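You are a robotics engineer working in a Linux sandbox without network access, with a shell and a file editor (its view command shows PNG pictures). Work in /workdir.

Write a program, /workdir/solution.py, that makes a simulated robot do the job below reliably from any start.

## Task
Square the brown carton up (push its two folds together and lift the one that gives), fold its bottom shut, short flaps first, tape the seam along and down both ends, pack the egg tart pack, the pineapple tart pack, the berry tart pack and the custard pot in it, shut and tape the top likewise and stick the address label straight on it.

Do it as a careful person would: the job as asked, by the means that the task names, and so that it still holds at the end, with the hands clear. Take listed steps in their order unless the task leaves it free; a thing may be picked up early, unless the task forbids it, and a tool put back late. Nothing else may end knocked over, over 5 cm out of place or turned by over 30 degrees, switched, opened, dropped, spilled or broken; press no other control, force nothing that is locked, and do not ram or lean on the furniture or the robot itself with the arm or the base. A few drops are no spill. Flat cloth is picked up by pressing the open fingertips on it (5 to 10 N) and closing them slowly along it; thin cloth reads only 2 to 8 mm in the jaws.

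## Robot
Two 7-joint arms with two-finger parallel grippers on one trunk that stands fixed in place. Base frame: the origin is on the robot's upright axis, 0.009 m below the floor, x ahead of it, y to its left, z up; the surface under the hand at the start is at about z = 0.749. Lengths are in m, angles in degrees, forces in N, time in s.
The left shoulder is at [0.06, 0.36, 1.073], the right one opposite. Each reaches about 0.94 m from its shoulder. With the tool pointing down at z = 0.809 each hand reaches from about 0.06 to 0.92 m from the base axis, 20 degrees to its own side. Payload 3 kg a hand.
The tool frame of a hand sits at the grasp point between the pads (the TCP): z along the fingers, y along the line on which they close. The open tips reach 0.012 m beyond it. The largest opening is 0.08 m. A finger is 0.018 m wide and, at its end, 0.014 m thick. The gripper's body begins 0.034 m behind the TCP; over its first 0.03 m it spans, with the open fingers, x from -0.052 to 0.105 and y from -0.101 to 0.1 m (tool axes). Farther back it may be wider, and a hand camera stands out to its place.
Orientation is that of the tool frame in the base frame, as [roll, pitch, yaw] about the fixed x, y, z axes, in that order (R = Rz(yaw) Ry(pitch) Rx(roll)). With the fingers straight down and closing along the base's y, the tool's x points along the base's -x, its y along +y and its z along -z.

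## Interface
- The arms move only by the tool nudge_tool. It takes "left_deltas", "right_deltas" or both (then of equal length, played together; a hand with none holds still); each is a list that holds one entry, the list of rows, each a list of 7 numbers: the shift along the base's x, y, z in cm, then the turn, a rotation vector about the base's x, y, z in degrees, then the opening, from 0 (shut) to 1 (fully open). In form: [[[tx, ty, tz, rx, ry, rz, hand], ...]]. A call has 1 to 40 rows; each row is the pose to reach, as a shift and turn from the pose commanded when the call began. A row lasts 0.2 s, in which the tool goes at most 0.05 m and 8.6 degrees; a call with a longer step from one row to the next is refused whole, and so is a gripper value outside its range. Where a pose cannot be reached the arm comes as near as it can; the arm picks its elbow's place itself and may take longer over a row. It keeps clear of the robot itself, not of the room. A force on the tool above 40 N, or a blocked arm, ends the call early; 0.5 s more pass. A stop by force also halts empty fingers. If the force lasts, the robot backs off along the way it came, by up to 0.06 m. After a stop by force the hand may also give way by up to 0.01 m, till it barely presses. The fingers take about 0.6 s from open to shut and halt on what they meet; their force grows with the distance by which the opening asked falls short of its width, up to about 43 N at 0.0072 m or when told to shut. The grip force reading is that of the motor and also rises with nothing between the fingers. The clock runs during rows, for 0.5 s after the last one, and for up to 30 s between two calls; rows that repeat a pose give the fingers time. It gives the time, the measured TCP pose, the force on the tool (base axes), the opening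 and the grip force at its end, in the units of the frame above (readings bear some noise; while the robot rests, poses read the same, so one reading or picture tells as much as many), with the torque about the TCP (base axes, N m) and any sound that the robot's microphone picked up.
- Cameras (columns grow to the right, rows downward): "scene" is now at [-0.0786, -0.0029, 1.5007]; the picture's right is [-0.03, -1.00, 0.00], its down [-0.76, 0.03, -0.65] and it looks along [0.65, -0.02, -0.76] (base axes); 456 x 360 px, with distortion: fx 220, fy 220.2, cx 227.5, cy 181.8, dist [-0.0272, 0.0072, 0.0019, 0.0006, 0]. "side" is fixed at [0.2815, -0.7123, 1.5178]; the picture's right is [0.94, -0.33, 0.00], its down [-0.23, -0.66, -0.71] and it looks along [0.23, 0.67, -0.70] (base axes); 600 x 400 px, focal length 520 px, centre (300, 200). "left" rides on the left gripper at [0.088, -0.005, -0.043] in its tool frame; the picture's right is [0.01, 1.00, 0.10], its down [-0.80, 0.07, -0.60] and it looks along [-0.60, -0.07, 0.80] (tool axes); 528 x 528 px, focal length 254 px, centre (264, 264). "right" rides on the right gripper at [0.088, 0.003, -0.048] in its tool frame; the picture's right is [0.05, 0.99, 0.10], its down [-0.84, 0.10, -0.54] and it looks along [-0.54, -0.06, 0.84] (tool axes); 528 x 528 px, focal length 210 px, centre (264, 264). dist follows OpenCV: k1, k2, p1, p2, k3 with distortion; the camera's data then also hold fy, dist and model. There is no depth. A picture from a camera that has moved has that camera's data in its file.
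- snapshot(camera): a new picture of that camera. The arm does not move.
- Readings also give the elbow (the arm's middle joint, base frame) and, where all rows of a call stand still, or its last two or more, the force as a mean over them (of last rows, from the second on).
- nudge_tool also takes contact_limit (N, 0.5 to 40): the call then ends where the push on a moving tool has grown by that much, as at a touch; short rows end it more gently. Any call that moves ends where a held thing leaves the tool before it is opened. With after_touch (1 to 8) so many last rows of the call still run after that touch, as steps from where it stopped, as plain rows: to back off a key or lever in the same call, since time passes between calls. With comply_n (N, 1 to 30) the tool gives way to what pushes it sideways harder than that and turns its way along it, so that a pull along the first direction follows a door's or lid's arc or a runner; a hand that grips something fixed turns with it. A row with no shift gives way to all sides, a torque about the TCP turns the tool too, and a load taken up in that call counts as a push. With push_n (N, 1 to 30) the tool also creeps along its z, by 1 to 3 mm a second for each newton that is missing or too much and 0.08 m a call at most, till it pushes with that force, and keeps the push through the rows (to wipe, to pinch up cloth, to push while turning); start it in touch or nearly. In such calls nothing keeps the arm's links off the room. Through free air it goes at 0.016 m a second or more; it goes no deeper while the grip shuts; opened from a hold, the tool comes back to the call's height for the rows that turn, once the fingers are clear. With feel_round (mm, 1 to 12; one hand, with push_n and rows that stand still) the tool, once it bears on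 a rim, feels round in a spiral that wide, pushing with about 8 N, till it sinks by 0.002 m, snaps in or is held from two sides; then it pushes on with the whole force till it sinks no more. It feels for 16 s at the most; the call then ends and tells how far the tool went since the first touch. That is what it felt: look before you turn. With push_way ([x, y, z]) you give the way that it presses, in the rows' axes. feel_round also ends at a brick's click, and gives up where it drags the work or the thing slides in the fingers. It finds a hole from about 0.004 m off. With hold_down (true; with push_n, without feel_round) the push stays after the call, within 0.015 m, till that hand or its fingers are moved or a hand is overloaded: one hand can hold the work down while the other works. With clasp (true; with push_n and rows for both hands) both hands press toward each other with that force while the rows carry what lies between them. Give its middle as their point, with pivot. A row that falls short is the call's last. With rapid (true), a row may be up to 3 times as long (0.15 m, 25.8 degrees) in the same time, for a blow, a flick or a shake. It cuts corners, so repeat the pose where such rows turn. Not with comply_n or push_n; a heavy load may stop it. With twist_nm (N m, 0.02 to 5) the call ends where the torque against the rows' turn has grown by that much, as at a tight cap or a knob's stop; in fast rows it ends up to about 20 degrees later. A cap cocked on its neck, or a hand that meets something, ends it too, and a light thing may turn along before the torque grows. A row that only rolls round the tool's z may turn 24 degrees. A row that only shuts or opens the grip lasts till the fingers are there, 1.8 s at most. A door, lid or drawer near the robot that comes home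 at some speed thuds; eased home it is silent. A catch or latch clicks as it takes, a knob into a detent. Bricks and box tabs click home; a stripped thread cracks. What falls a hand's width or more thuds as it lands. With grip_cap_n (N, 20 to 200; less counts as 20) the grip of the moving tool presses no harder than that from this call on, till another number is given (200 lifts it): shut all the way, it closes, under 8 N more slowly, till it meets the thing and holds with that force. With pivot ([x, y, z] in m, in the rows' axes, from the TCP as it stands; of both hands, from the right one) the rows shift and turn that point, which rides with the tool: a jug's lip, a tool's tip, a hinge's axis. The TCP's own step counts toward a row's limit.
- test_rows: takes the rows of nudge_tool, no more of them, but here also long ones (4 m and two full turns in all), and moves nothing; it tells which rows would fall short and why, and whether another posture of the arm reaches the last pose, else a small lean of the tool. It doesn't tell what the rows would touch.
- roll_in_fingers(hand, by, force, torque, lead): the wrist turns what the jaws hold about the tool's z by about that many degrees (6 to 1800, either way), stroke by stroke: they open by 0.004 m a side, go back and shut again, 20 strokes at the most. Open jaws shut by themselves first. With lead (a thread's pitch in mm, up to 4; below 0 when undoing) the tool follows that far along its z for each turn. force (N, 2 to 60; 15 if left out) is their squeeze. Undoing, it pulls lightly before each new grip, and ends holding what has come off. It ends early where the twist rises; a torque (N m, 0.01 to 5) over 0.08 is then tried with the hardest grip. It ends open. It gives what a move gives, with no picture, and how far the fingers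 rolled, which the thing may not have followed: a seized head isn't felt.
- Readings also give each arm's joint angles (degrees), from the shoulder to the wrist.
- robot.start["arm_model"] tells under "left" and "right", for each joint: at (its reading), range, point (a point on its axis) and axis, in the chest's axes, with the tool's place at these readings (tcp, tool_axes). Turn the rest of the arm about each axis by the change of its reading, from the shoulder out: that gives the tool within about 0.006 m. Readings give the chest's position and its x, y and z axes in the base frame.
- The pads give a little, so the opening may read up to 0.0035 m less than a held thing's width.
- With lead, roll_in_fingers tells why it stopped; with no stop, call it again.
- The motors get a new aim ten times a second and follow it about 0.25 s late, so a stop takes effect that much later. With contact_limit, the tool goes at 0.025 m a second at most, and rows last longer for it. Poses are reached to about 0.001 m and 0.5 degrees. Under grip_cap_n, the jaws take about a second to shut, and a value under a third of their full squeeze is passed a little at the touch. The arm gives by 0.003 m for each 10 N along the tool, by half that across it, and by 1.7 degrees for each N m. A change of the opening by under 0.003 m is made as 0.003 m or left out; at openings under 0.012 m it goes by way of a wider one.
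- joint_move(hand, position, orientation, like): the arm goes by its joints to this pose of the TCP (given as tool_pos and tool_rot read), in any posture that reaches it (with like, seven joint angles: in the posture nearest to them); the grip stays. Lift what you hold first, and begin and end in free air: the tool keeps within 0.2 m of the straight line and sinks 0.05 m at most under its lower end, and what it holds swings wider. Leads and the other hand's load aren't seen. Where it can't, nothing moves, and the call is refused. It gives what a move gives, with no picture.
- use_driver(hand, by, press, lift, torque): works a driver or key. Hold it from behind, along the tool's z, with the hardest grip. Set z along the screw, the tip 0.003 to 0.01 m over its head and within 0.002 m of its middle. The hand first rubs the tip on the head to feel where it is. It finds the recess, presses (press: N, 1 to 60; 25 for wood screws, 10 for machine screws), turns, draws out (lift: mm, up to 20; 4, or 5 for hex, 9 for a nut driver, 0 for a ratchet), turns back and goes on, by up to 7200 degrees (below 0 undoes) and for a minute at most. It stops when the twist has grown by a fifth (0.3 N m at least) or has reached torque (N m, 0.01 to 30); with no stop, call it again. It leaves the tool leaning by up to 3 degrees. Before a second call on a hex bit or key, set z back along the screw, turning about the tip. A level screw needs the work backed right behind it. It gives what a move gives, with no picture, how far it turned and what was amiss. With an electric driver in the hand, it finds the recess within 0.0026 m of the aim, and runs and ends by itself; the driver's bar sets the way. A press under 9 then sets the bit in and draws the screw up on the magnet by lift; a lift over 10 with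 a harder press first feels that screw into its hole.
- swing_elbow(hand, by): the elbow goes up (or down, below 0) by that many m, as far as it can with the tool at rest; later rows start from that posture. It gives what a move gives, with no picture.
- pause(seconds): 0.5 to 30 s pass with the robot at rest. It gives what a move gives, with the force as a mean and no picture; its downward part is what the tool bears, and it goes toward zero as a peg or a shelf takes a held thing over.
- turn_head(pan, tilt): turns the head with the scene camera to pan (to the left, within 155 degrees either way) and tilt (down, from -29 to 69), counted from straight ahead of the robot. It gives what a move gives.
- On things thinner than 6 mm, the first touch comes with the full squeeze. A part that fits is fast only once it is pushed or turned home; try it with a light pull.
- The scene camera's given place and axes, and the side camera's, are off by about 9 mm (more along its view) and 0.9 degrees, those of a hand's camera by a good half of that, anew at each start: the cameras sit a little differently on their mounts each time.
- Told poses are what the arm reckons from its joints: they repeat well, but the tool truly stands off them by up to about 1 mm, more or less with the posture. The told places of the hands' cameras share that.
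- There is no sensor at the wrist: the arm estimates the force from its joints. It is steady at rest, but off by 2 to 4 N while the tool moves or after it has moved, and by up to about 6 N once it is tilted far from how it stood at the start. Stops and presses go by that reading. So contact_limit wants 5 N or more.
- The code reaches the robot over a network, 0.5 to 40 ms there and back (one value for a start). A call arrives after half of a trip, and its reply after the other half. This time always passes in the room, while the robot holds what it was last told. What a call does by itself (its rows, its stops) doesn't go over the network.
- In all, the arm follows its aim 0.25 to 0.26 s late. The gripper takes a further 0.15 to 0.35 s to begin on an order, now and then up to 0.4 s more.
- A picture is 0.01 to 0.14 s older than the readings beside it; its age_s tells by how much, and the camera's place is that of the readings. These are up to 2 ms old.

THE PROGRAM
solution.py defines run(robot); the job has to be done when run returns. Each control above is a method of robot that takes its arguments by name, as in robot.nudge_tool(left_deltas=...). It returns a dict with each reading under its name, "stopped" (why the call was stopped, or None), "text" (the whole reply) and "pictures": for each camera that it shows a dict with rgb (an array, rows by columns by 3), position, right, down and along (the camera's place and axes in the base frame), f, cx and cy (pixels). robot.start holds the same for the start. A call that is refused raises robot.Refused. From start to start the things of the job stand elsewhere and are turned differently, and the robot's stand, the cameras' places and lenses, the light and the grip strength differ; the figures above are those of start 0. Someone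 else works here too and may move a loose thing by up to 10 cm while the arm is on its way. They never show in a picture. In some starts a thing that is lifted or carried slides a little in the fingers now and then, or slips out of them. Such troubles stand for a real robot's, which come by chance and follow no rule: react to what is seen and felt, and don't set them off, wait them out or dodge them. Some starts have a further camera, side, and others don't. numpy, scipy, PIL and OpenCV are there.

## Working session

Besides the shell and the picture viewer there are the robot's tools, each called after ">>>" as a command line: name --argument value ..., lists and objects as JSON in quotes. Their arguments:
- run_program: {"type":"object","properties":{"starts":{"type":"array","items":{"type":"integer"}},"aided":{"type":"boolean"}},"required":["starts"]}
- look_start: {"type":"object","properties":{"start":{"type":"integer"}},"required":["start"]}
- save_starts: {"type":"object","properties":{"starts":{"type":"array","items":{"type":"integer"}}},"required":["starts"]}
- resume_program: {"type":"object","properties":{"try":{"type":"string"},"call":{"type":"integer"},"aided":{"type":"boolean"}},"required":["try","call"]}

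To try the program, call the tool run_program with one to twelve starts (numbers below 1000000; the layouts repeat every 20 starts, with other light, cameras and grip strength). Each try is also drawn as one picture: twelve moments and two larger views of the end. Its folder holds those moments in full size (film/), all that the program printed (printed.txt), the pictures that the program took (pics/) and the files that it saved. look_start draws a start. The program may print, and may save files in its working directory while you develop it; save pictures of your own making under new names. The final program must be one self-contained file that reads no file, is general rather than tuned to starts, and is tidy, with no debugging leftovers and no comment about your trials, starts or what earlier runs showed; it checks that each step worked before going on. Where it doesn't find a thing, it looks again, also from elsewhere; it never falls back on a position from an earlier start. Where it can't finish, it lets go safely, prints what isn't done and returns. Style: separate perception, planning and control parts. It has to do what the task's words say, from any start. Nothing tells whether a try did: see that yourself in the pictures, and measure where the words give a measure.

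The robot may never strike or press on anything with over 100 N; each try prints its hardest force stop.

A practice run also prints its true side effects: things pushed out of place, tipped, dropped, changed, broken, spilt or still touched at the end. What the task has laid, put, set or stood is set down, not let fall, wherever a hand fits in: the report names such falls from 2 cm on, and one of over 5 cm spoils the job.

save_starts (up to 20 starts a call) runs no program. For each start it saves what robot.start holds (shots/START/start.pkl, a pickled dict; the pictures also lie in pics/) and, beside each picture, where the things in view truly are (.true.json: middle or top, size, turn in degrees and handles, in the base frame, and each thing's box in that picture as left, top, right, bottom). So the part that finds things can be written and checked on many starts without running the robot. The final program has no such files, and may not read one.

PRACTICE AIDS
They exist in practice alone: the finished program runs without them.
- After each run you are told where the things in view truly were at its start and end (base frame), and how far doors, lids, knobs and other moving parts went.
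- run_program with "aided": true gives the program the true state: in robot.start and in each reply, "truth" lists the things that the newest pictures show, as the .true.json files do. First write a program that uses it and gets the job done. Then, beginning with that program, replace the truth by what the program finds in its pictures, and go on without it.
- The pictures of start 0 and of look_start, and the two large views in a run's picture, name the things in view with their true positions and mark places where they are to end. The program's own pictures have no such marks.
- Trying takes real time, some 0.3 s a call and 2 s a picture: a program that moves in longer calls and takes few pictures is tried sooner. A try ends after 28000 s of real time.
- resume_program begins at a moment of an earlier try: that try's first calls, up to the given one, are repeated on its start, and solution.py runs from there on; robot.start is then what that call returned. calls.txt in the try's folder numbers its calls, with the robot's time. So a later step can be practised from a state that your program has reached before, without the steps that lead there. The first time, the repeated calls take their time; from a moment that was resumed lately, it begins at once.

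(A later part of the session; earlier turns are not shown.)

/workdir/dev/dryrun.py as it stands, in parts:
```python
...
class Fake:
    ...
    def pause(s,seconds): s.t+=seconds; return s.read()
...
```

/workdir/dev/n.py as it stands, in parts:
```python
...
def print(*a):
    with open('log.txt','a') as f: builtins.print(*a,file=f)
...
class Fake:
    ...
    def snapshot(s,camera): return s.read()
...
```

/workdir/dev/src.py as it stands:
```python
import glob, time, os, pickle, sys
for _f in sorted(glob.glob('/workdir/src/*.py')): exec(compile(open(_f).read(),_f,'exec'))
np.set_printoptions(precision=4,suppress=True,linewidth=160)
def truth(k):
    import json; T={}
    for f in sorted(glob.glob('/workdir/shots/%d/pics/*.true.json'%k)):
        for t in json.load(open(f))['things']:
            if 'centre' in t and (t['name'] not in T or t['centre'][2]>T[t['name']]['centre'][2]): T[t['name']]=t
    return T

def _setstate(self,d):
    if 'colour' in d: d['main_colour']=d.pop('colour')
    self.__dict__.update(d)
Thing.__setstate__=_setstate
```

View /workdir/v/a.png

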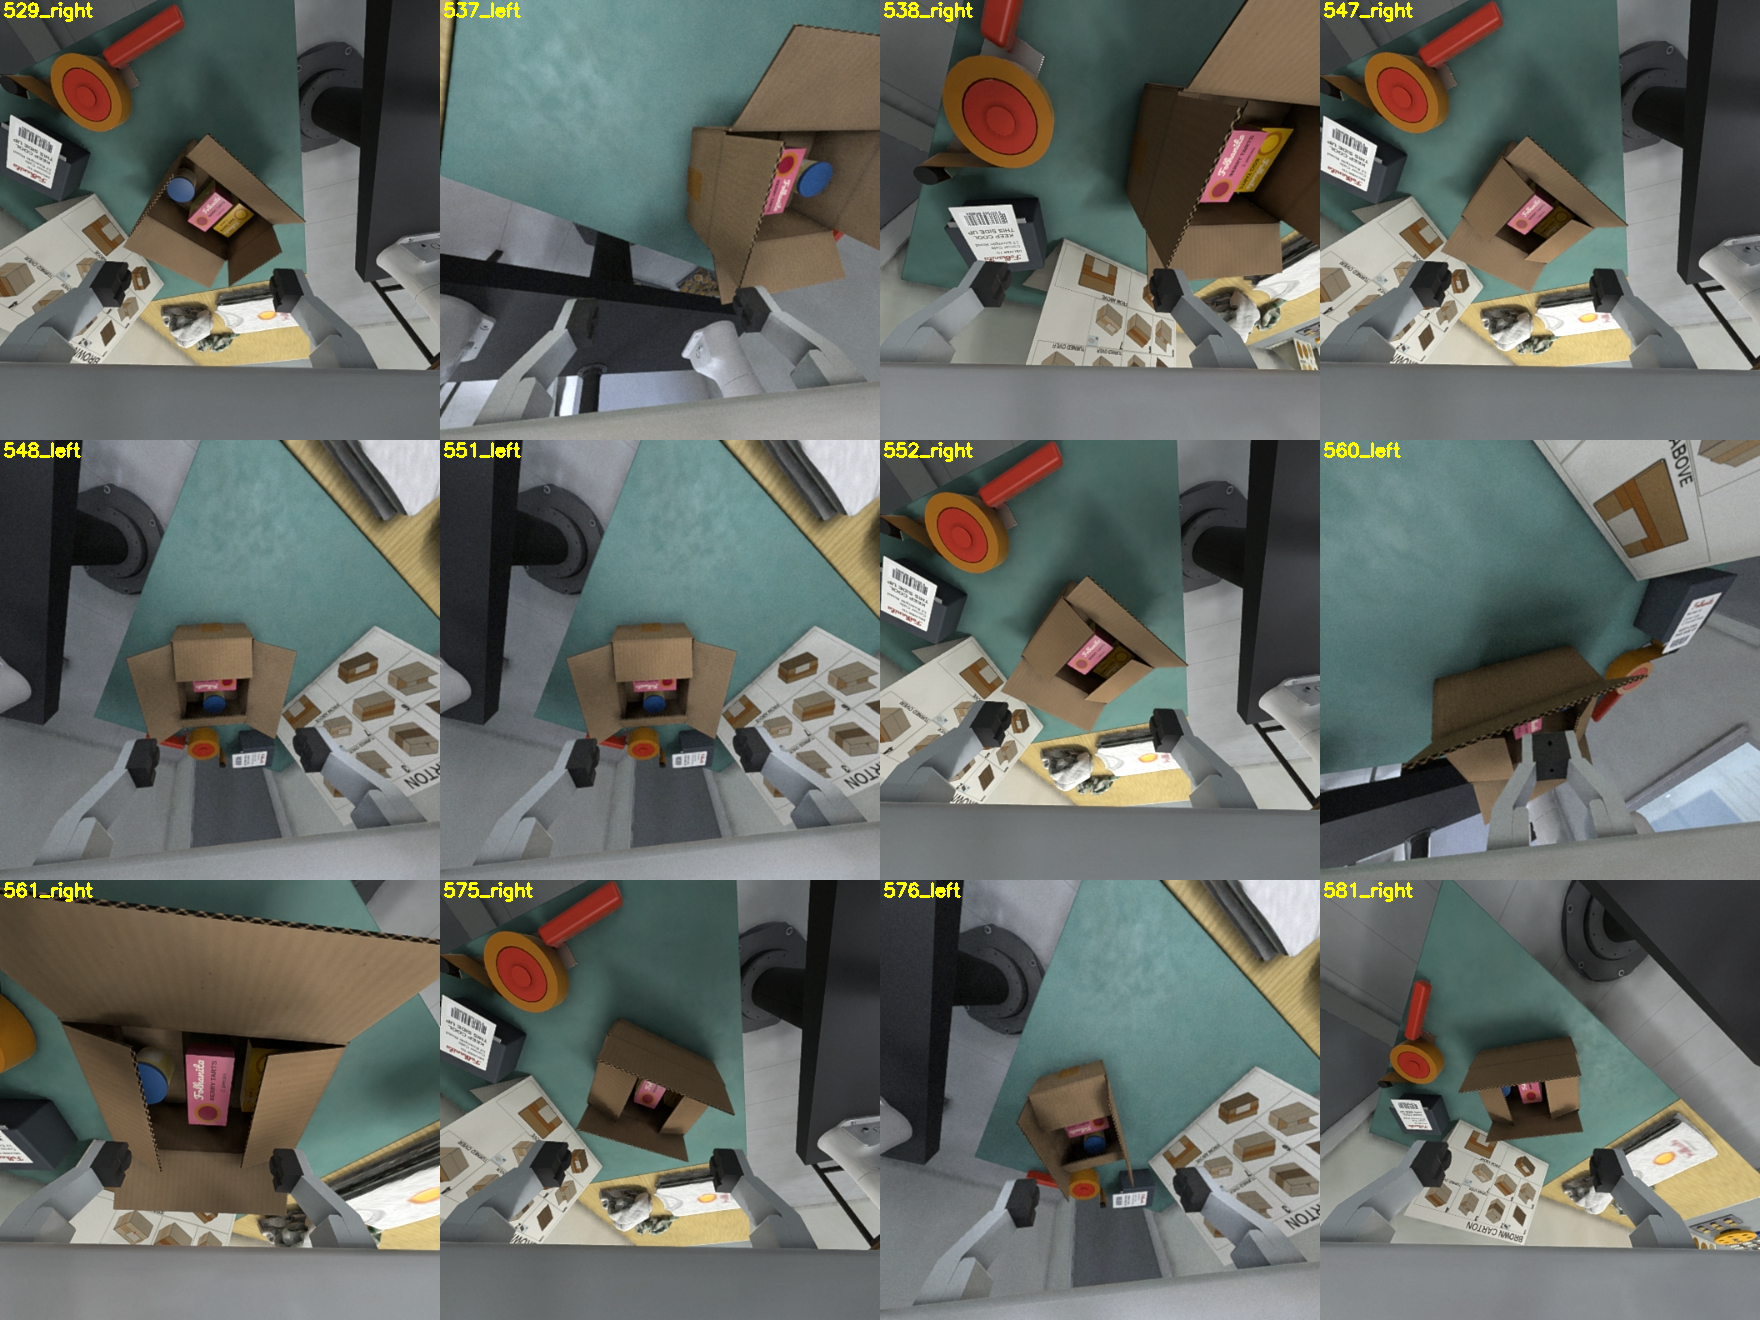

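```bash
cd /workdir; cat dev/probe.py; cat dev/go; cat dev/run.py; cat dev/ed.py; cat dev/st.py
```

```text
import cv2
def run(robot):
    r=robot.start
    for h in ('left','right'): print(h,*[r[h+k] for k in ('_tool_pos','_tool_rot','_wrist_force','_joint angles')])
    for c in ('scene','left','right'):
        s=robot.snapshot(camera=c); cv2.imwrite('x_%s.png'%c,s['pictures'][c]['rgb'][...,::-1])
#!/bin/bash
# dev/go first last [state_run] : write the dev stub
printf "import sys; sys.path.insert(0,'/workdir/dev')\nimport run as dev\ndef run(robot): dev.main(robot,%s,%s,%s,%s)\n" $1 $2 "$([ -n "$3" ] && echo "'$3'" || echo None)" ${4:-2} > /workdir/solution.py
cd /workdir/dev && python3 -c "import run" && mkdir -p /workdir/bak && cat /workdir/src/*.py > /workdir/bak/$(ls /workdir/runs | tail -1 | cut -c1-3)_next.py
"""dev wrapper: logs, state pickles, truth comparison"""
import sys; sys.path.insert(0,'/workdir/dev')
import src
from src import *
import traceback, copyreg
World.doubtful=[]
def log(*a):
    with open('log.txt','a') as f: print(*a,file=f)
class Spy:
    def __init__(s,robot): s.r=robot; s.start=robot.start; s.Refused=robot.Refused; s.last=robot.start; s.mute=0; s.n=0; s.T={}; s.seen={}; s.t=robot.start['time_s']
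    def __getattr__(s,name):
        def call(**a):
            try: r=getattr(s.r,name)(**a)
            except s.Refused as e: log('  ! refused',name,str(e)[:60],*([a['hand'],s.last[a['hand']+'_joint angles'],np.round(a['like'])] if 'like' in a else [])); raise
            s.n+=1; s.t=r.get('time_s',s.t); s.last={**s.last,**r}
            if name not in('snapshot',): s.seen={}
            for t in r.get('truth',[]): s.T[t['name']]=s.seen[t['name']]=t
            if s.mute: return r
            if name=='nudge_tool' or r.get('stopped') or r.get('heard') or a.get('seconds',0)>1:
                fr=[f for f in traceback.extract_stack() if 'g_job' in f.filename]; line=fr[-1].line.replace('arms.','').replace('stroke','').replace('self.','').replace('"','')[:34] if fr else ''
                ex={k[:28]:v for k,v in r.items() if not k.startswith(('left_','right_','chest','head','time','text','truth','pict')) and 'joints allow' not in k and 'so far' not in k and 'stopped in' not in k and v}
                if 'stopped' in ex: ex['stopped']=ex['stopped'].replace('stopped in ','').replace('the force on the tool changed by as much as was asked','touch').split('; the commanded')[0][:150]
                ang=' '.join(''.join(w[0] if w!='back' else 'k' for w in n.split()[2:])+'%.0f'%t['now'] for n,t in sorted(s.seen.items()) if abs(t.get('now',0))>2 and abs(t.get('now',0)-90)>2 and n.split()[-2:] not in (['back','wall'],['right','wall']))
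                log('  .%d'%s.n,line,*['%s%s w%.1f'%(h[0].upper(),np.round(r[h+'_wrist_force']).astype(int).tolist(),1000*r[h+'_gripper_width'])+('g%.0f'%r[h+'_grip_force'])*(r[h+'_grip_force']>.5 and r[h+'_gripper_width']>.012) for h in HANDS if h+'_deltas' in a or name!='nudge_tool'],ang,'!'+str(ex) if ex else '')
            return r
        return call
def true_frame(T,thing):
    g=lambda n: np.array(T[n]['centre']) if n in T else None
    if isinstance(thing,Carton):
        f,k,l,r=[g('brown carton'+n) for n in ('',' back wall',' left wall',' right wall')]
        c=(l+r)/2 if l is not None and r is not None else (f+k)/2 if f is not None and k is not None else None
        return None if c is None or 'brown carton' not in T else flat(*c,math.degrees(math.atan2(*(r-l)[1::-1])) if l is not None and r is not None else T['brown carton']['yaw'])
    t=T.get('brown carton' if isinstance(thing,Blank) else thing.name.replace('tape','red tape'))
    return t and flat(*t['centre'],t.get('yaw',0)+90*isinstance(thing,Label))@shift(.08*isinstance(thing,Blank),0,0)
def err(T,thing):
    F=true_frame(T,thing)
    if F is None: return 'no truth'
    return 'err %.1f,%.1f,%.1f'%(*1000*at(inv(F),thing.frame[:3,3])[:2],wrap(yaw_of(thing.frame)-yaw_of(F),thing.period)*(thing.period>20))
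def instrument(spy,job):
    scores=[]; f0,r0,v0,s0,p0,u0=src.fit,src.recognise,Eyes.views,Eyes.still_there,Arms.reach,Arms.plan
    def fit(*a,**k): r=f0(*a,**k); scores.append(r); return r
    def dump(tag,thing,views,free):
        pickle.dump(dict(thing=thing.but(),free=free,others=job.world.hiding(thing),T=dict(spy.T),corr=job.eyes.corrections,views=[{k:v for k,v in w.__dict__.items() if k in('camera','rgb','lens','told','covered')} for w in views]),open('%s_%04d.pkl'%(tag,spy.n),'wb'))
    def recognise(world,thing,views,freedoms=PLACE,anywhere=False):
        if len(views)<5: dump('look',thing,views,freedoms)
        scores.clear(); before=thing.but(); ok=r0(world,thing,views,freedoms,anywhere)
        if len(views)<5 or not ok: log(' see#%d'%spy.n,thing.name[:9],''.join(v.camera[0] for v in views),*['%.2f'%r[1] for r in scores],'moved %.0f'%(1000*thing.offset_from(before)),err(spy.T,thing),*['%s=%.3g'%(m,thing[m]) for m in freedoms if m in thing.measures],'' if ok else '! FAILED')
        return ok
    def still(self,thing,cameras,*a,**k):
        V=[]; self.views=lambda c:(V.extend(v0(self,c)),V)[1]; scores.clear(); ok=s0(self,thing,cameras,*a,**k); del self.views; b=max(scores,key=lambda r:r[1])
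        if not ok or b[1]<.6 or isinstance(thing,Blank): dump('still',thing,V,PLACE)
        log(' still#%d'%spy.n,thing.name[:9],'%.2f'%b[1],'off %.0f'%(1000*b[0].offset_from(thing)),err(spy.T,thing),'' if ok else '! NO'); return ok
    t0=src.taped_length; tiles=[]
    def taped(views,face,length):
        r=t0(views,face,length); log(' taped %.0f/%.0f'%(1000*r,1000*length))
        if length<.1:
            v=max(views,key=lambda v:unit(v.frame[:3,3]-face[:3,3])@face[:3,2]); g=np.stack(np.meshgrid(np.arange(-.01,.11,.001),np.arange(-.06,.06,.001),[0],indexing='ij'),-1)[:,:,0]
            tiles.append(cv2.remap(v.rgb,np.float32(v.project(at(face,g))),None,cv2.INTER_LINEAR)); cv2.imwrite('ends.png',np.hstack(tiles)[...,::-1])
        return r
    src.taped_length=taped
    c0=src.calibrate
    def calibrate(views):
        pickle.dump(dict(T=dict(spy.T),views=[{k:v for k,v in w.__dict__.items() if k in('camera','rgb','lens','told','covered')} for w in views]),open('survey_%04d.pkl'%spy.n,'wb')); return c0(views)
    src.calibrate=calibrate
    last=[0]
    def plan(self,stages,alone=False):
        r=u0(self,stages,alone)
        if not alone: last[0]=r[1]
        return r
    def reach(self,stages):
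        try: p0(self,stages)
        finally:
            if last[0]>.55: log(' reach cost %.2f'%last[0])
    k0=Arms._call; slid={}
    def _call(self,control,**a):
        k0(self,control,**a)
        for hand,(thing,grip) in self.world.held.items():
            t=spy.seen.get(thing.name.replace('tape','red tape'))
            if t and control!='snapshot' and not isinstance(thing,Label):
                c=at(thing.frame,0,0,.029 if isinstance(thing,Gun) else thing['height']/2); d=1000*(np.array(t['centre'])-c)@thing.frame[:3,:3]
                if norm(d-slid.get(thing.name,ORIGIN))>(5 if isinstance(thing,Gun) else 3): log('  ~slid',thing.name[:9],d.round(),'tilt',t.get('tilt'),'(%.0f)'%math.degrees(math.acos(min(1,thing.frame[2,2])))); slid[thing.name]=d
    Arms._call=_call
    src.fit,src.recognise,Eyes.still_there,Arms.reach,Arms.plan=fit,recognise,still,reach,plan
    src.print=lambda *a:(log('!!',*a,'' if str(a[0]).startswith('Trouble') else traceback.format_exc()[-900:]),print(*a))
def save(job,spy,i):
    r=job.arms.robot; job.arms.robot=None; rd=job.arms.reading; job.arms.reading={k:v for k,v in rd.items() if k!='pictures'}
    pickle.dump((job,spy.n,spy.T),open('state_%02d.pkl'%i,'wb')); job.arms.robot=r; job.arms.reading=rd
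def main(robot,first=0,last=99,state=None,attempts=2):
    spy=Spy(robot); job=Job(spy); t0=time.time(); src.ATTEMPTS=attempts
    if state:
        job,spy.n,spy.T=pickle.load(open('/workdir/runs/%s/state_%02d.pkl'%(state,first),'rb')); job.arms.robot=spy
    instrument(spy,job)
    for i,(name,step) in enumerate(job.steps()):
        if first<=i<=last:
            log('== %d %s @%d t%.0f (%ds)'%(i,name,spy.n,spy.t,time.time()-t0))
            if not job.attempt(step): log('!!! gave up'); print('gave up at',i,name); save(job,spy,99); return
            if i==0:
                W=job.world; log(' h %.4f'%W.height,'(%.4f)'%(spy.T['brown carton']['centre'][2]-.002) if spy.T else '','work',job.work_place[:2,3],*[t.name[:3]+err(spy.T,t)[3:] for t in W.goods+[W.gun,W.label,W.carton]])
            save(job,spy,i+1)
    if last>50: log('== 30 clear up @%d'%spy.n); job.attempt(job.clear_up); job.attempt(job.arms.park)
    log('== end @%d t%.0f (%ds)'%(spy.n,spy.t,time.time()-t0))
def exp(robot,state,i,n=0):
    """experiment from any moment, with the job saved before step i"""
    spy=Spy(robot); job,_,spy.T=pickle.load(open('/workdir/runs/%s/state_%02d.pkl'%(state,i),'rb')); spy.n=n
    job.arms.__init__(spy,job.world); instrument(spy,job); k=[0]
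    def snap(*cams):
        for c in cams or ['scene']: cv2.imwrite('x%02d_%s.png'%(k[0],c),spy.snapshot(camera=c)['pictures'][c]['rgb'][...,::-1])
        k[0]+=1
    def tr(*names): log('    T',*[(n[-9:],t.get('centre'),t.get('yaw'),t.get('tilt'),t.get('now')) for n in names for t in [spy.seen.get(n,{})]])
    return job,job.arms,job.world,snap,tr
def sub(f,*pairs):
    import glob
    p=f if '/' in f else glob.glob('/workdir/src/%s*.py'%f)[0]; s=open(p).read()
    for a,b in zip(pairs[::2],pairs[1::2]):
        if '...»' in a:
            x,y=a.split('...»'); i=s.index(x); j=s.index(y,i+len(x)); s=s[:i]+b+s[j:]
        else:
            assert s.count(a)==1,(s.count(a),a); s=s.replace(a,b)
    open(p,'w').write(s)
from ptest import *
def state(k,i=1):
    if str(k)[0]=='d': return pickle.load(open('/workdir/v/dry_%s.pkl'%k[1:],'rb'))
    return pickle.load(open(sorted(glob.glob('/workdir/runs/%s/state_%02d.pkl'%(k if '_' in str(k) else '*_start%s'%k,i)))[-1],'rb'))[0]
def mkviews(D):
    V=[]
    for d in D['views']:
        v=View.__new__(View); vars(v).update(d); v.frame=v.told; v.masks={}; V.append(v)
        if 'corr' in D: v.correct(*D['corr'][v.camera])
    return V
def survey(k):
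    D=pickle.load(open(sorted(glob.glob('/workdir/runs/*_start%s/survey_*.pkl'%k))[-1],'rb')); V=mkviews(D); M,spots=calibrate(V)
    for c in CAMERAS:
        W=white_balance([v for v in V if v.camera==c]); [v.correct(M[c],W) for v in V if v.camera==c]
    return V,spots,D['T']
def why(stages,balls,obs,now=AT_REST):
    g,c=plan_stroke(stages,now,balls,obs); out='%.2f'%c
    if g:
        rows=subdivide(stages,.04,10); B={}
        for h in g:
            Q,miss=follow(h,g[h][None],rows[h]); Q=Q[0]; m=np.minimum(Q-JOINT_LOW,JOINT_HIGH-Q); m[:,3]=np.minimum(Q[:,3]-35,2*(JOINT_HIGH[3]-Q[:,3])); i,j=np.unravel_index(m.argmin(),m.shape); B[h]=C,R=body_balls(h,Q,balls[h])
            out+=' %s[j%d=%.0f@%d/%d link%.0f col%.0f miss%.0f]'%(h[0],j+1,Q[i,j],i,len(Q),1000*clearance(C[:,:12],R[:12],obs+ROBOT_BLOCKS).min(),1000*column_gap(C,R).min(),1000*miss[0])
        if len(B)>1: gp=gap_between(*B.values()); out+=' gap%.0f@%d'%(1000*gp.min(),gp.argmin())
    return out
```

```bash
cd /workdir; cat src/f_control.py; cat src/b_models.py
```

```text
# ======================================================================================
# Control
# ======================================================================================

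ROW_TIME, MOST_ROWS = 0.2, 40


class Arms:
    """Both arms: poses in, robot calls out."""

    def __init__(self, robot, world):
        self.robot, self.world, self.reading = robot, world, robot.start
        self.aim = {hand: self.pose(hand) for hand in HANDS}
        self.opening = {hand: min(self.width(hand), WIDEST) for hand in HANDS}

    def pose(self, hand):
        rotation = Rotation.from_euler("xyz", self.reading[hand + "_tool_rot"], degrees=True)
        return pose(self.reading[hand + "_tool_pos"], rotation.as_matrix())

    def force(self, hand):
        return np.array(self.reading[hand + "_wrist_force"])

    def width(self, hand):
        return self.reading[hand + "_gripper_width"]

    def holds(self, hand):
        """Whether something thicker than a sheet is pressed between the fingers."""
        return self.width(hand) > 0.012 and self.reading[hand + "_grip_force"] > 2

    def heard(self, sound):
        return sound in self.reading.get("heard", "")

    def joints(self):
        return {hand: np.array(self.reading[hand + "_joint angles"]) for hand in HANDS}

    def balls(self, but_for=None):
        return {hand: hand_balls(self.width(hand), self.world.load(hand, but_for)) for hand in HANDS}

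    def _call(self, control, **arguments):
        self.reading = getattr(self.robot, control)(**arguments)
        for hand, (thing, grip) in list(self.world.held.items()):
            thing.frame = self.pose(hand) @ inv(grip)
            if hand + " hand): the held thing left" in (self.reading["stopped"] or ""):
                self.world.lose(hand)

    def _play(self, rows, **options):
        """Send rows of poses ({hand: poses}). False if the robot stopped on the way."""
        for first in range(0, max(map(len, rows.values())), MOST_ROWS):
            part = {hand: poses[first:first + MOST_ROWS] for hand, poses in rows.items()}
            deltas = {hand + "_deltas": [[[*map(float, (row[:3, 3] - self.aim[hand][:3, 3]) * 100),
                                           *map(float, rotation_between(self.aim[hand], row)),
                                           float(np.clip(self.opening[hand] / WIDEST, 0, 1))] for row in poses]]
                      for hand, poses in part.items()}
            self._call("nudge_tool", **deltas, **options)
            if self.reading["stopped"] or any("out of reach" in key for key in self.reading):
                self.aim.update({hand: self.pose(hand) for hand in part})
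                return False
            self.aim.update({hand: poses[-1] for hand, poses in part.items()})
        return True

    def try_move(self, stages, speed=0.15, turning=35, settle=0, **options):
        """Go through stages in straight lines. False if stopped on the way."""
        now = {hand: self.aim[hand] for stage in stages for hand in stage}
        rows = subdivide([now] + stages, speed * ROW_TIME, turning * ROW_TIME)
        return self._play({hand: poses[1:] + poses[-1:] * settle for hand, poses in rows.items()}, **options)

    def move(self, stages, speed=0.15, **options):
        if not self.try_move(stages, speed, **options):
            raise Trouble("a move was cut short (%s)" % (self.reading["stopped"] or "out of reach"))

    def touch(self, stage, limit=6):
        """Go slowly toward a stage. True if something was met before it."""
        return not self.try_move([stage], 0.012, contact_limit=limit)

    def feel_way(self, stages):
        """Go slowly through stages that are low enough to meet a thing that has been moved there."""
        self.move(stages, 0.025, settle=2, contact_limit=12)

    def withdraw(self, hand, length=0.06):
        return self.try_move([{hand: up(0.01) @ self.aim[hand] @ up(-length)}], 0.06)

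    def grip(self, openings, **options):
        if not options and all(self.opening[hand] == opening for hand, opening in openings.items()):
            return
        self.opening.update(openings)
        self._play({hand: [self.aim[hand]] * 2 for hand in openings}, **options)

    def wait(self, seconds):
        self._call("pause", seconds=seconds)

    def plan(self, stages, alone=False):
        return plan_stroke(stages, self.joints(), self.balls(but_for=self.world.label), self.world.obstacles(), alone)

    def _routes(self, goals, caution):
        """Routes for a list of (hand, posture), one arm after the other, or None."""
        joints, balls, routes = self.joints(), self.balls(), []
        least_gap = min(0.1 * caution, arms_gap(joints, balls), arms_gap({**joints, **dict(goals)}, balls)) - 0.005
        for hand, goal in goals:
            start, joints[hand] = joints[hand], goal
            other_arm = body_balls(OTHER[hand], joints[OTHER[hand]], balls[OTHER[hand]])
            route = (arms_gap(joints, balls) > least_gap
                     and plan_route(hand, start, goal, balls[hand], other_arm, self.world.obstacles(), caution))
            if not route:
                return None
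            routes.append((hand, route))
        return routes

    def travel(self, goals):
        """Bring arms to postures ({hand: joints}) through free air; the one that is in the other's way goes first."""
        orders = sorted(itertools.permutations(goals.items()),
                        key=lambda order: -arms_gap({**self.joints(), **dict(order[:1])}, self.balls()))
        orders += [((OTHER[order[0][0]], PARKED), *order) for order in orders]
        routes = next(filter(None, (self._routes(order, caution) for caution in (1, 0.5) for order in orders)), None)
        if routes is None:
            raise Trouble("no free way for the arm")
        for hand, route in routes:
            for via in route:
                for leg in short_legs(hand, self.joints()[hand], via):
                    if abs(leg - self.joints()[hand]).max() > 2:
                        self._joint_move(hand, leg)

    def _joint_move(self, hand, joints, halvings=3):
        """Where the robot refuses the move, it is made in parts, and at last in straight lines."""
        target = tool_pose(hand, joints)
        angles = Rotation.from_matrix(target[:3, :3]).as_euler("xyz", degrees=True)
        try:
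            self._call("joint_move", hand=hand, position=target[:3, 3].tolist(), orientation=angles.tolist(),
                       like=joints.tolist())
        except self.robot.Refused:
            if not halvings or abs(joints - self.joints()[hand]).max() < 20:
                return self.move([{hand: target}])
            self._joint_move(hand, (joints + self.joints()[hand]) / 2, halvings - 1)
            return self._joint_move(hand, joints, halvings - 1)
        self.aim[hand] = self.pose(hand) if self.reading["stopped"] else target
        if self.reading["stopped"]:
            raise Trouble("the arm was stopped (%s)" % self.reading["stopped"])

    def reach(self, stages):
        """Go to each hand's first pose in the stages, in a posture from which the rest can be followed.

        A hand that has no part in them is parked.
        """
        goals, cost = self.plan(stages)
        if cost > 1:
            raise Trouble("the work is out of the arms' reach")
        self.travel({**AT_REST, **goals})

    def park(self, *hands):
        self.travel({hand: PARKED for hand in hands or HANDS})


class Eyes:
    """Takes the cameras where they see the things, and keeps the world up to date."""

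    def __init__(self, arms, world):
        self.arms, self.world, self.corrections = arms, world, {}

    def views(self, cameras):
        arms, views = self.arms, []
        arms.wait(0.5)
        bodies = {hand: np.column_stack(body_balls(hand, arms.joints()[hand], hand_balls(arms.width(hand)))) for hand in HANDS}
        for camera in cameras:
            blocks = hand_blocks(arms.pose(camera), arms.width(camera)) if camera in HANDS else []
            balls = np.vstack([body[:9] if hand == camera else body for hand, body in bodies.items()])
            views.append(View(camera, arms.robot.snapshot(camera=camera)["pictures"][camera], blocks, balls))
            if self.corrections:
                views[-1].correct(*self.corrections[camera])
        return views

    def survey(self):
        """See the whole table, learn how the cameras sit, and find all things."""
        self.arms.park()
        self.arms.robot.turn_head(pan=-3, tilt=50)
        for twist in (0, 25, -25):
            views = self.views(["scene"])
            for hand in HANDS:
                for frame in survey_poses(hand, twist):
                    self.arms.reach([{hand: frame}])
                    views += self.views([hand])
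            mounts, spots = calibrate(views)
            for camera, mount in mounts.items():
                self.corrections[camera] = mount, white_balance([view for view in views if view.camera == camera])
            for view in views:
                view.correct(*self.corrections[view.camera])
            missing = take_stock(self.world, views, spots)
            if not missing:
                return
        raise Trouble("not to be seen: " + ", ".join(missing))

    def look_at(self, place, twist=0, height=0.27):
        """Pictures of a place from the head and from the empty hands."""
        stage = {}
        for hand in sorted(HANDS, key=lambda hand: norm(SHOULDER[hand] - place)):
            if hand not in self.world.held:
                for bearing in (117 + twist, 150, 180, 210):
                    frame = viewpoint(place, -END[hand] * bearing, height)
                    goals, cost = self.arms.plan([{**stage, hand: frame}], alone=not stage)
                    if (cost < 0.6 and path_clearance([frame], hand_balls(WIDEST), self.world.obstacles()) > 0.04
                            and arms_gap({**AT_REST, **goals}, self.arms.balls()) > 0.04):
                        stage[hand] = frame
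                        break
        if stage:
            self.arms.reach([stage])
            self.arms.grip(dict.fromkeys(stage, WIDEST))
        return self.views([*stage, "scene"])

    def locate(self, *forms, freedoms=PLACE):
        """Measure where a thing is, and give the one of its possible forms that it has.

        If it has gone from its place, seek it on the whole table, also from other sides and further off.
        """
        thing = forms[0]
        for twist, height in ((0, 0.27), (35, 0.33), (-25, 0.36)):
            top = max(block.corners()[:, 2].max() for block in thing.blocks())
            views = self.look_at(np.append(thing.frame[:2, 3], (self.world.height + top) / 2), twist, height)
            searches = [(freedoms, False, SURE_FIT), (freedoms, True, GOOD_FIT)][len(forms) > 1:]
            if twist and thing in self.world.loose():
                searches.append((freedoms + TILT, True, GOOD_FIT))
            for *search, wanted in searches:
                scores = [recognise(self.world, form, views, *search) for form in forms]
                if max(scores) >= wanted:
                    return forms[np.argmax(scores)]
        raise Trouble("the %s is not to be seen" % thing.name)

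    def still_there(self, thing, cameras, **tolerances):
        """Whether the cameras, as they stand, see a thing in its known place."""
        return is_in_place(self.world, thing, self.views(cameras), **tolerances)

    def check_loose_things(self):
        views = self.views(CAMERAS)
        for thing in self.world.loose():
            if not is_in_place(self.world, thing, views, SURE_FIT, 0.004):
                self.locate(thing)

    def measure_tape(self):
        """How much of the carton's upper seam is taped, and how far the tape goes down each end."""
        carton = self.world.carton
        self.arms.reach([both(lambda end: viewpoint(carton.seam_end(end)[:3, 3], yaw_of(carton.seam_end(end)), 0.16))])
        self.arms.grip(dict.fromkeys(HANDS, WIDEST))
        views = self.views(HANDS)
        if not recognise(self.world, carton, views):
            raise Trouble("the carton is not as it should be after taping")
        edges = [carton.seam_end(end) for end in (-1, 1)]
        return (sum(taped_length(views, edge @ turn(Z, 180), carton.HALF[0]) for edge in edges),
                [taped_length(views, edge @ turn(Y, 90), 0.05) for edge in edges])

    def measure_hold(self, hand):
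        """See whether a held pack or pot has slid in the fingers, and if so, note how it is held now."""
        thing, _ = self.world.held[hand]
        squeezed = thing.but(width=self.arms.width(hand) + 0.001) if isinstance(thing, Pack) else thing
        twin, score = fit(squeezed, self.views([hand]), ("x", "y") + TILT)
        if score > GOOD_FIT and twin.offset_from(thing) > 0.006:
            self.world.held[hand] = thing, inv(twin.frame) @ self.arms.pose(hand)


# ======================================================================================
# The things
# ======================================================================================

class Thing:
    """A thing with a frame under its middle, and measures from which its blocks follow."""
    SHIFTS, TURNS = {"x": X, "y": Y, "z": Z}, {"roll": X, "pitch": Y, "yaw": Z}
    period = 180    # the least turn after which it looks the same

    def __init__(self, name, colour, **measures):
        self.name, self.main_colour, self.measures, self.frame = name, colour, measures, pose()

    def __getitem__(self, measure):
        return self.measures[measure]

    def blocks(self):
        half = self["length"] / 2, self["width"] / 2
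        return [Block(self.frame, (-half[0], -half[1], 0), (*half, self["height"]))]

    def colour(self):
        return self.main_colour

    def coloured_blocks(self):
        return self.blocks()

    def balls(self):
        return np.vstack([block.balls() for block in self.blocks()])

    def rests(self):
        """The frames over the origin in which it can come to rest."""
        return [pose()]

    def lies(self):
        """Whether it has tipped over."""
        return self.frame[2, 2] < 0.5

    def unsettled(self):
        """The measures that may have changed since it was last seen."""
        return ()

    def but(self, frame=None, **measures):
        """A copy with another frame or other measures."""
        twin = copy.copy(self)
        twin.frame, twin.measures = self.frame if frame is None else frame, {**self.measures, **measures}
        return twin

    def varied(self, name, steps):
        """A copy with one freedom or measure changed by so many mm or degrees."""
        if name in self.SHIFTS:
            return self.but(self.frame @ shift(self.SHIFTS[name] * steps / 1000))
        if name in self.TURNS:
            return self.but(self.frame @ turn(self.TURNS[name], steps))
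        return self.but(**{name: self[name] + steps / (1000 if name in ("length", "width", "height") else 1)})

    def offset_from(self, twin):
        """How far any part of the thing lies from where a copy's frame would put it."""
        corners = np.vstack([block.corners() for block in self.blocks()])
        return norm(at(twin.frame @ inv(self.frame), corners) - corners, axis=1).max()

    def become(self, twin):
        self.frame, self.measures = twin.frame, twin.measures


class Pack(Thing):
    def __init__(self, name, colour):
        super().__init__(name, colour, length=0.111, width=0.056, height=0.034)


class Pot(Thing):
    """It is known by its lid while it stands, and by its whole shape once it has tipped over (then y points up)."""
    period = 15

    def __init__(self):
        super().__init__("custard pot", "blue", width=0.056)

    def __getitem__(self, measure):
        return self.measures["width"]    # it is as tall as it is wide

    def rests(self):
        return [pose(), shift(0, self["height"] / 2, self["width"] / 2) @ turn(X, 90)]

    def blocks(self, bottom=0.0, inset=0.0):
        radius = self["width"] / 2 - inset
        return [Block(self.frame, (-radius, -radius, bottom), (radius, radius, self["height"] - inset), drum=True)]

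    def lid(self):
        return self.blocks(self["height"] - 0.006)[0]

    def colour(self):
        return "blue or cream or pale or white" if self.lies() else "blue"

    def coloured_blocks(self):
        return self.blocks(inset=0.002) if self.lies() else [self.lid()]

    def varied(self, name, steps):
        on_its_side = {"y": "z", "z": "y", "yaw": "pitch", "pitch": "yaw"}
        return super().varied(on_its_side.get(name, name) if self.lies() else name, steps)

    def offset_from(self, twin):
        return apart(self.lid().frame, self.but(twin.frame).lid().frame)[0]


class Gun(Thing):
    """The tape gun on its side, x toward the roller that presses the tape on."""
    period = 360
    MIDDLE, ROLLER = 0.029, np.array([0.141, -0.05, 0.029])

    def __init__(self):
        super().__init__("tape gun", "red to orange", width=0.022)

    def blocks(self):
        return [Block(self.frame, (-0.151, -0.0285, 0.016), (-0.025, -0.0075, 0.041)),
                Block(self.frame, (-0.0172, -0.044, 0.006), (0.0908, 0.064, 0.055), drum=True),
                Block(self.frame, (0.022, -0.005, 0), (0.052, 0.025, 0.058), drum=True),
                Block(self.frame, (0.08, -0.0625, 0), (0.154, -0.02, 0.055))]

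    def coloured_blocks(self):
        return self.blocks()[:2]


class Label(Thing):
    """x points from its free end toward the feeder."""
    FEEDER_HEIGHT = 0.075

    def __init__(self):
        super().__init__("address label", "white", length=0.115, width=0.077, height=0.0002)

    def feeder(self):
        return Block(self.frame, (-0.034, -0.06, -self.FEEDER_HEIGHT), (0.086, 0.06, 0))


class Blank(Thing):
    """The carton while it lies flat, x toward the fold that gives: the one far from the slots in its upper layer."""
    FOLD, ANGLE = 0.2, 2
    SLOTS = np.array([[(x, y, 0.01) for y in (-0.11, -0.09, -0.07, 0.07, 0.09, 0.11)] for x in np.arange(-0.046, -0.032, 0.001)])

    def __init__(self):
        super().__init__("flat carton", "brown")

    def blocks(self, bottom=0.0):
        return [Block(self.frame, (-0.196, -0.131, bottom), (0.199, 0.131, 0.0115)),
                Block(self.frame, (-self.FOLD, -0.05, bottom), (self.FOLD, 0.05, 0.0115))]

    def coloured_blocks(self):
        return self.blocks(0.006)

    def flattened(self):
        return self, self.ANGLE

    def opened(self, angle):
        """The tube that it is once it has been squared up and its short walls have sprung back to an angle."""
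        way = 1 if self.frame[1, 0] < 0 else -1
        return Carton().but(self.frame @ flat(0.063 + 0.08 * cos(angle), 0, 0, 90 - 90 * way), skew=way * (90 - angle))


class Carton(Thing):
    """The opened carton, x along its seams.

    `tip` is its turn about x: 0 upright, -90 with its top toward +y, -180 bottom up. `skew` is how far it is
    out of square. The flaps are named by their end and side; 0 is in line with the wall, 90 is shut.
    """
    HALF = np.array([0.1237, 0.0837])
    BOARD, WALL, FLAP = 0.004, 0.101, 0.08
    SIDES = {"+x": 0, "+y": 90, "-x": 180, "-y": 270}

    def __init__(self):
        flaps = {end + side: 0 for end in ("bottom", "top") for side in self.SIDES}
        super().__init__("carton", "brown", tip=-90, skew=0, **flaps)

    def _boards(self, middle):
        boards = []
        for side, angle in self.SIDES.items():
            short = side[1] == "x"
            way = turn(Z, angle)[:3, 0] * (self.HALF[int(not short)] - self.BOARD / 2)
            skew = turn(Z, self["skew"])
            wall = middle @ (shift(way) @ skew if short else shift(at(skew, way))) @ turn(Z, angle)
            corner = np.array([self.BOARD / 2, self.HALF[int(short)] - self.BOARD, self.WALL / 2])
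            boards.append(Block(wall, -corner, corner))
            for end, over in (("top", 0), ("bottom", 180)):
                hinge = wall @ turn(X, over) @ shift(0, 0, corner[2] - short * self.BOARD) @ turn(Y, -self[end + side])
                half = corner[0], corner[1] - short * 0.003
                boards.append(Block(hinge, (-half[0], -half[1], 0), (*half, self.FLAP)))
        return boards

    def middle(self):
        """The frame in the middle between its walls, z toward its top."""
        tipped = turn(X, self["tip"])
        return self.frame @ shift(0, 0, -min(board.corners()[:, 2].min() for board in self._boards(tipped))) @ tipped

    def blocks(self):
        return self._boards(self.middle())

    def unsettled(self):
        return ("skew",) if self["tip"] == -90 or abs(self["skew"]) > 1.5 else ()

    def flattened(self):
        """The blank that the lying tube would have been shoved here from, and the angle of its short walls."""
        angle = max(90 - abs(self["skew"]), Blank.ANGLE + 1)
        return Blank().but(self.frame @ turn(Z, 180 * (self["skew"] < 0)) @ shift(-0.052 - 0.08 * cos(angle), 0, 0)), angle

    def bent(self, end, **angles):
        """A copy with the short (x) or long (y) flaps at an end bent to an angle."""
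        return self.but(**{end + sign + axis: angle for axis, angle in angles.items() for sign in "+-"})

    def stands_open(self):
        return self["tip"] == -360 and self["top+y"] < 80

    def upper_end(self):
        return "bottom" if self["tip"] == -180 else "top"

    def deck(self):
        """The level frame in the middle of its upper face, flaps shut."""
        rise = (self.WALL + self.BOARD) / 2 if self["tip"] % 180 == 0 else self.HALF[1]
        return pose(self.middle()[:3, 3] + rise * Z, self.frame[:3, :3])

    def seam_end(self, end):
        """The level frame at an end (-1 or 1) of the upper seam, x outward."""
        return self.deck() @ turn(Z, 90 - 90 * end) @ shift(self.HALF[0], 0, 0)


class World:
    """What is known of the table and the things on it."""

    def __init__(self):
        self.goods = [Pack("egg tart pack", "yellow"), Pack("pineapple tart pack", "lime"),
                      Pack("berry tart pack", "pink"), Pot()]
        self.carton, self.gun, self.label = Blank(), Gun(), Label()
        self.table, self.feeder, self.height = None, None, 0.745
        # Until the table has been seen, the arms keep well above it.
        self.fixed = [Block(pose(), (0.2, -1, 0), (1.3, 1, 0.84)), Block(pose(), (0.78, -1, 0), (1.3, 1, 1.02))]
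        self.packed, self.held = [], {}    # held: {hand: (thing, the tool's pose in the thing's frame)}
        self.doubtful = []                 # how else the carton may lie until it has been seen again

    def loose(self):
        """The things on the table that a hand can set elsewhere."""
        away = self.packed + [thing for thing, _ in self.held.values()]
        return [thing for thing in [self.gun] + self.goods if thing not in away]

    def blocks(self, but_for=None):
        things = self.loose() + [self.carton] + self.doubtful if self.table else []
        return [block for thing in things if thing is not but_for for block in thing.blocks()]

    def obstacles(self, but_for=None):
        return self.fixed + self.blocks(but_for)

    def hiding(self, thing):
        """The blocks that may stand between a camera and a thing."""
        return [block for other in self.goods + [self.gun, self.carton] if other.main_colour != thing.main_colour
                for block in other.blocks()]

    def lose(self, hand):
        """What a hand held has left it, and should lie about under it."""
        thing, _ = self.held.pop(hand)
        thing.frame = flat(*thing.frame[:2, 3], self.height, yaw_of(thing.frame))

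    def load(self, hand, but_for=None):
        """What a hand holds, as balls in its tool frame."""
        thing, grip = self.held.get(hand, (but_for, None))
        if thing is but_for:
            return NO_BALLS
        return thing.but(inv(grip)).balls()
```

```bash
cd /workdir; cat > solution.py <<'E'
def run(robot):
    r=robot.pause(seconds=0.5)
    for h in ('left','right'): print(h,*[r[h+k] for k in ('_tool_pos','_tool_rot')])
    T={}
    for c in ('scene','left','right'):
        for t in robot.snapshot(camera=c).get('truth',[]): T[t['name']]=t
    for n,t in sorted(T.items()):
        if 'top' in n or 'pack' in n or 'pot' in n: print(n,t.get('centre'),t.get('size'),t.get('yaw'),t.get('now'))
E
```

```text
(no output)
```

>>> resume_program --try "104_start58008" --call 525 --aided true

```text
start 58008: the program ran to its end; ended at 850 s after 4 calls; force stops 0; side effects: none; picture: runs/105_start58008/film.png
truly, at the start (base frame, m): brown carton middle [0.537, -0.008, 0.737], turned -125.0 degrees; egg tart pack middle [0.617, 0.232, 0.753], turned -75.0 degrees; brown carton inside top [0.501, 0.018, 0.818], turned -125.0 degrees; pineapple tart pack middle [0.512, 0.262, 0.753], turned -104.0 degrees; berry tart pack middle [0.413, 0.26, 0.753], turned -75.0 degrees; custard pot middle [0.754, 0.169, 0.765], turned -38.0 degrees; address label middle [0.806, -0.339, 0.81], turned -61.0 degrees; brown carton back top flap middle [0.52, -0.191, 0.746], turned to 0.0 degrees (shut 90.0, open 0.0); red tape gun middle [0.568, -0.302, 0.764], turned 23.0 degrees; brown carton front top flap middle [0.612, -0.06, 0.737], turned to 0.0 degrees (shut 90.0, open 0.0); brown carton back wall middle [0.445, -0.138, 0.746],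 turned to 178.0 degrees (shut 90.0, open 0.0); brown carton left top flap middle [0.632, -0.025, 0.743], turned to 0.0 degrees (shut 90.0, open 0.0); brown carton left wall middle [0.56, 0.025, 0.743], turned to 2.0 degrees (shut 90.0, open 0.0); brown carton back bottom flap middle [0.37, -0.086, 0.746], turned to 0.0 degrees (shut 90.0, open 0.0); brown carton front bottom flap middle [0.463, 0.045, 0.737], turned to 0.0 degrees (shut 90.0, open 0.0); folded white t-shirt middle [0.594, 0.505, 0.784], turned -95.0 degrees
truly, at the end (base frame, m): brown carton middle [0.623, -0.054, 0.787], turned -64.0 degrees; egg tart pack middle [0.519, -0.02, 0.76], turned 28.0 degrees; brown carton inside top [0.55, -0.09, 0.743], turned -64.0 degrees; pineapple tart pack middle [0.554, -0.09, 0.757], turned -153.0 degrees; berry tart pack middle [0.554, -0.089, 0.793], turned -153.0 degrees; custard pot middle [0.589, -0.164, 0.772], turned 29.0 degrees; address label middle [0.806, -0.339, 0.81], turned -61.0 degrees; brown carton front top flap middle [0.651, -0.04, 0.864], turned to -50.1 degrees (shut 90.0, open 0.0); brown carton back top flap middle [0.45, -0.142, 0.864], turned to -50.6 degrees (shut 90.0, open 0.0); brown carton right top flap middle [0.588, -0.169, 0.854], turned to 61.0 degrees (shut 90.0, open 0.0); brown carton left top flap middle [0.514, -0.016, 0.848], turned to 69.8 degrees (shut 90.0, open 0.0); brown carton back wall middle [0.478, -0.129, 0.787], turned to 91.1 degrees (shut 90.0, open 0.0); brown carton left wall middle [0.497, 0.018, 0.787], turned to 88.9 degrees (shut 90.0, open 0.0); brown carton right wall middle [0.604, -0.201, 0.787], turned to 88.9 degrees (shut 90.0, open 0.0); brown carton back bottom flap middle [0.514, -0.111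, 0.737], turned to 90.1 degrees (shut 90.0, open 0.0); brown carton left bottom flap middle [0.515, -0.018, 0.741], turned to 89.9 degrees (shut 90.0, open 0.0)
truly, parts that move: brown carton back top flap turns from 90 (shut) to 0 (open) degrees: 0 at the start, -87.7 to 1.1 on the way, -50.6 at the end; brown carton front top flap turns from 90 (shut) to 0 (open) degrees: 0 at the start, -87.1 to 1.4 on the way, -50.1 at the end; brown carton back wall turns from 90 (shut) to 0 (open) degrees: 178 at the start, 45 to 178 on the way, 91.1 at the end; brown carton left top flap turns from 90 (shut) to 0 (open) degrees: 0 at the start, 0 to 117.7 on the way, 69.8 at the end; brown carton left wall turns from 90 (shut) to 0 (open) degrees: 2 at the start, 2 to 135 on the way, 88.9 at the end; brown carton back bottom flap turns from 90 (shut) to 0 (open) degrees: 0 at the start, 0 to 90.3 on the way, 90.1 at the end; brown carton front bottom flap turns from 90 (shut) to 0 (open) degrees: 0 at the start, 0 to 90.3 on the way, 90.1 at the end; brown carton left bottom flap turns from 90 (shut) to 0 (open) degrees: 0 at the start, 0 to 146.2 on the way, 89.9 at the end
left [0.6991, 0.0158, 0.9351] [160.4, 10.9, 23.3]
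right [0.5107, -0.1102, 0.942] [-179.8, 0.1, -153.1]
berry tart pack [0.554, -0.089, 0.793] [0.104, 0.053, 0.036] -153.0 None
brown carton back top flap [0.45, -0.142, 0.864] None None -50.6
brown carton front top flap [0.651, -0.04, 0.864] None None -50.1
brown carton left top flap [0.514, -0.016, 0.848] None None 69.8
brown carton right top flap [0.588, -0.169, 0.854] None None 61.0
custard pot [0.589, -0.164, 0.772] [0.06, 0.06, 0.06] 29.0 None
egg tart pack [0.519, -0.02, 0.76] [0.104, 0.053, 0.036] 28.0 None
pineapple tart pack [0.554, -0.09, 0.757] [0.104, 0.053, 0.036] -153.0 None
```

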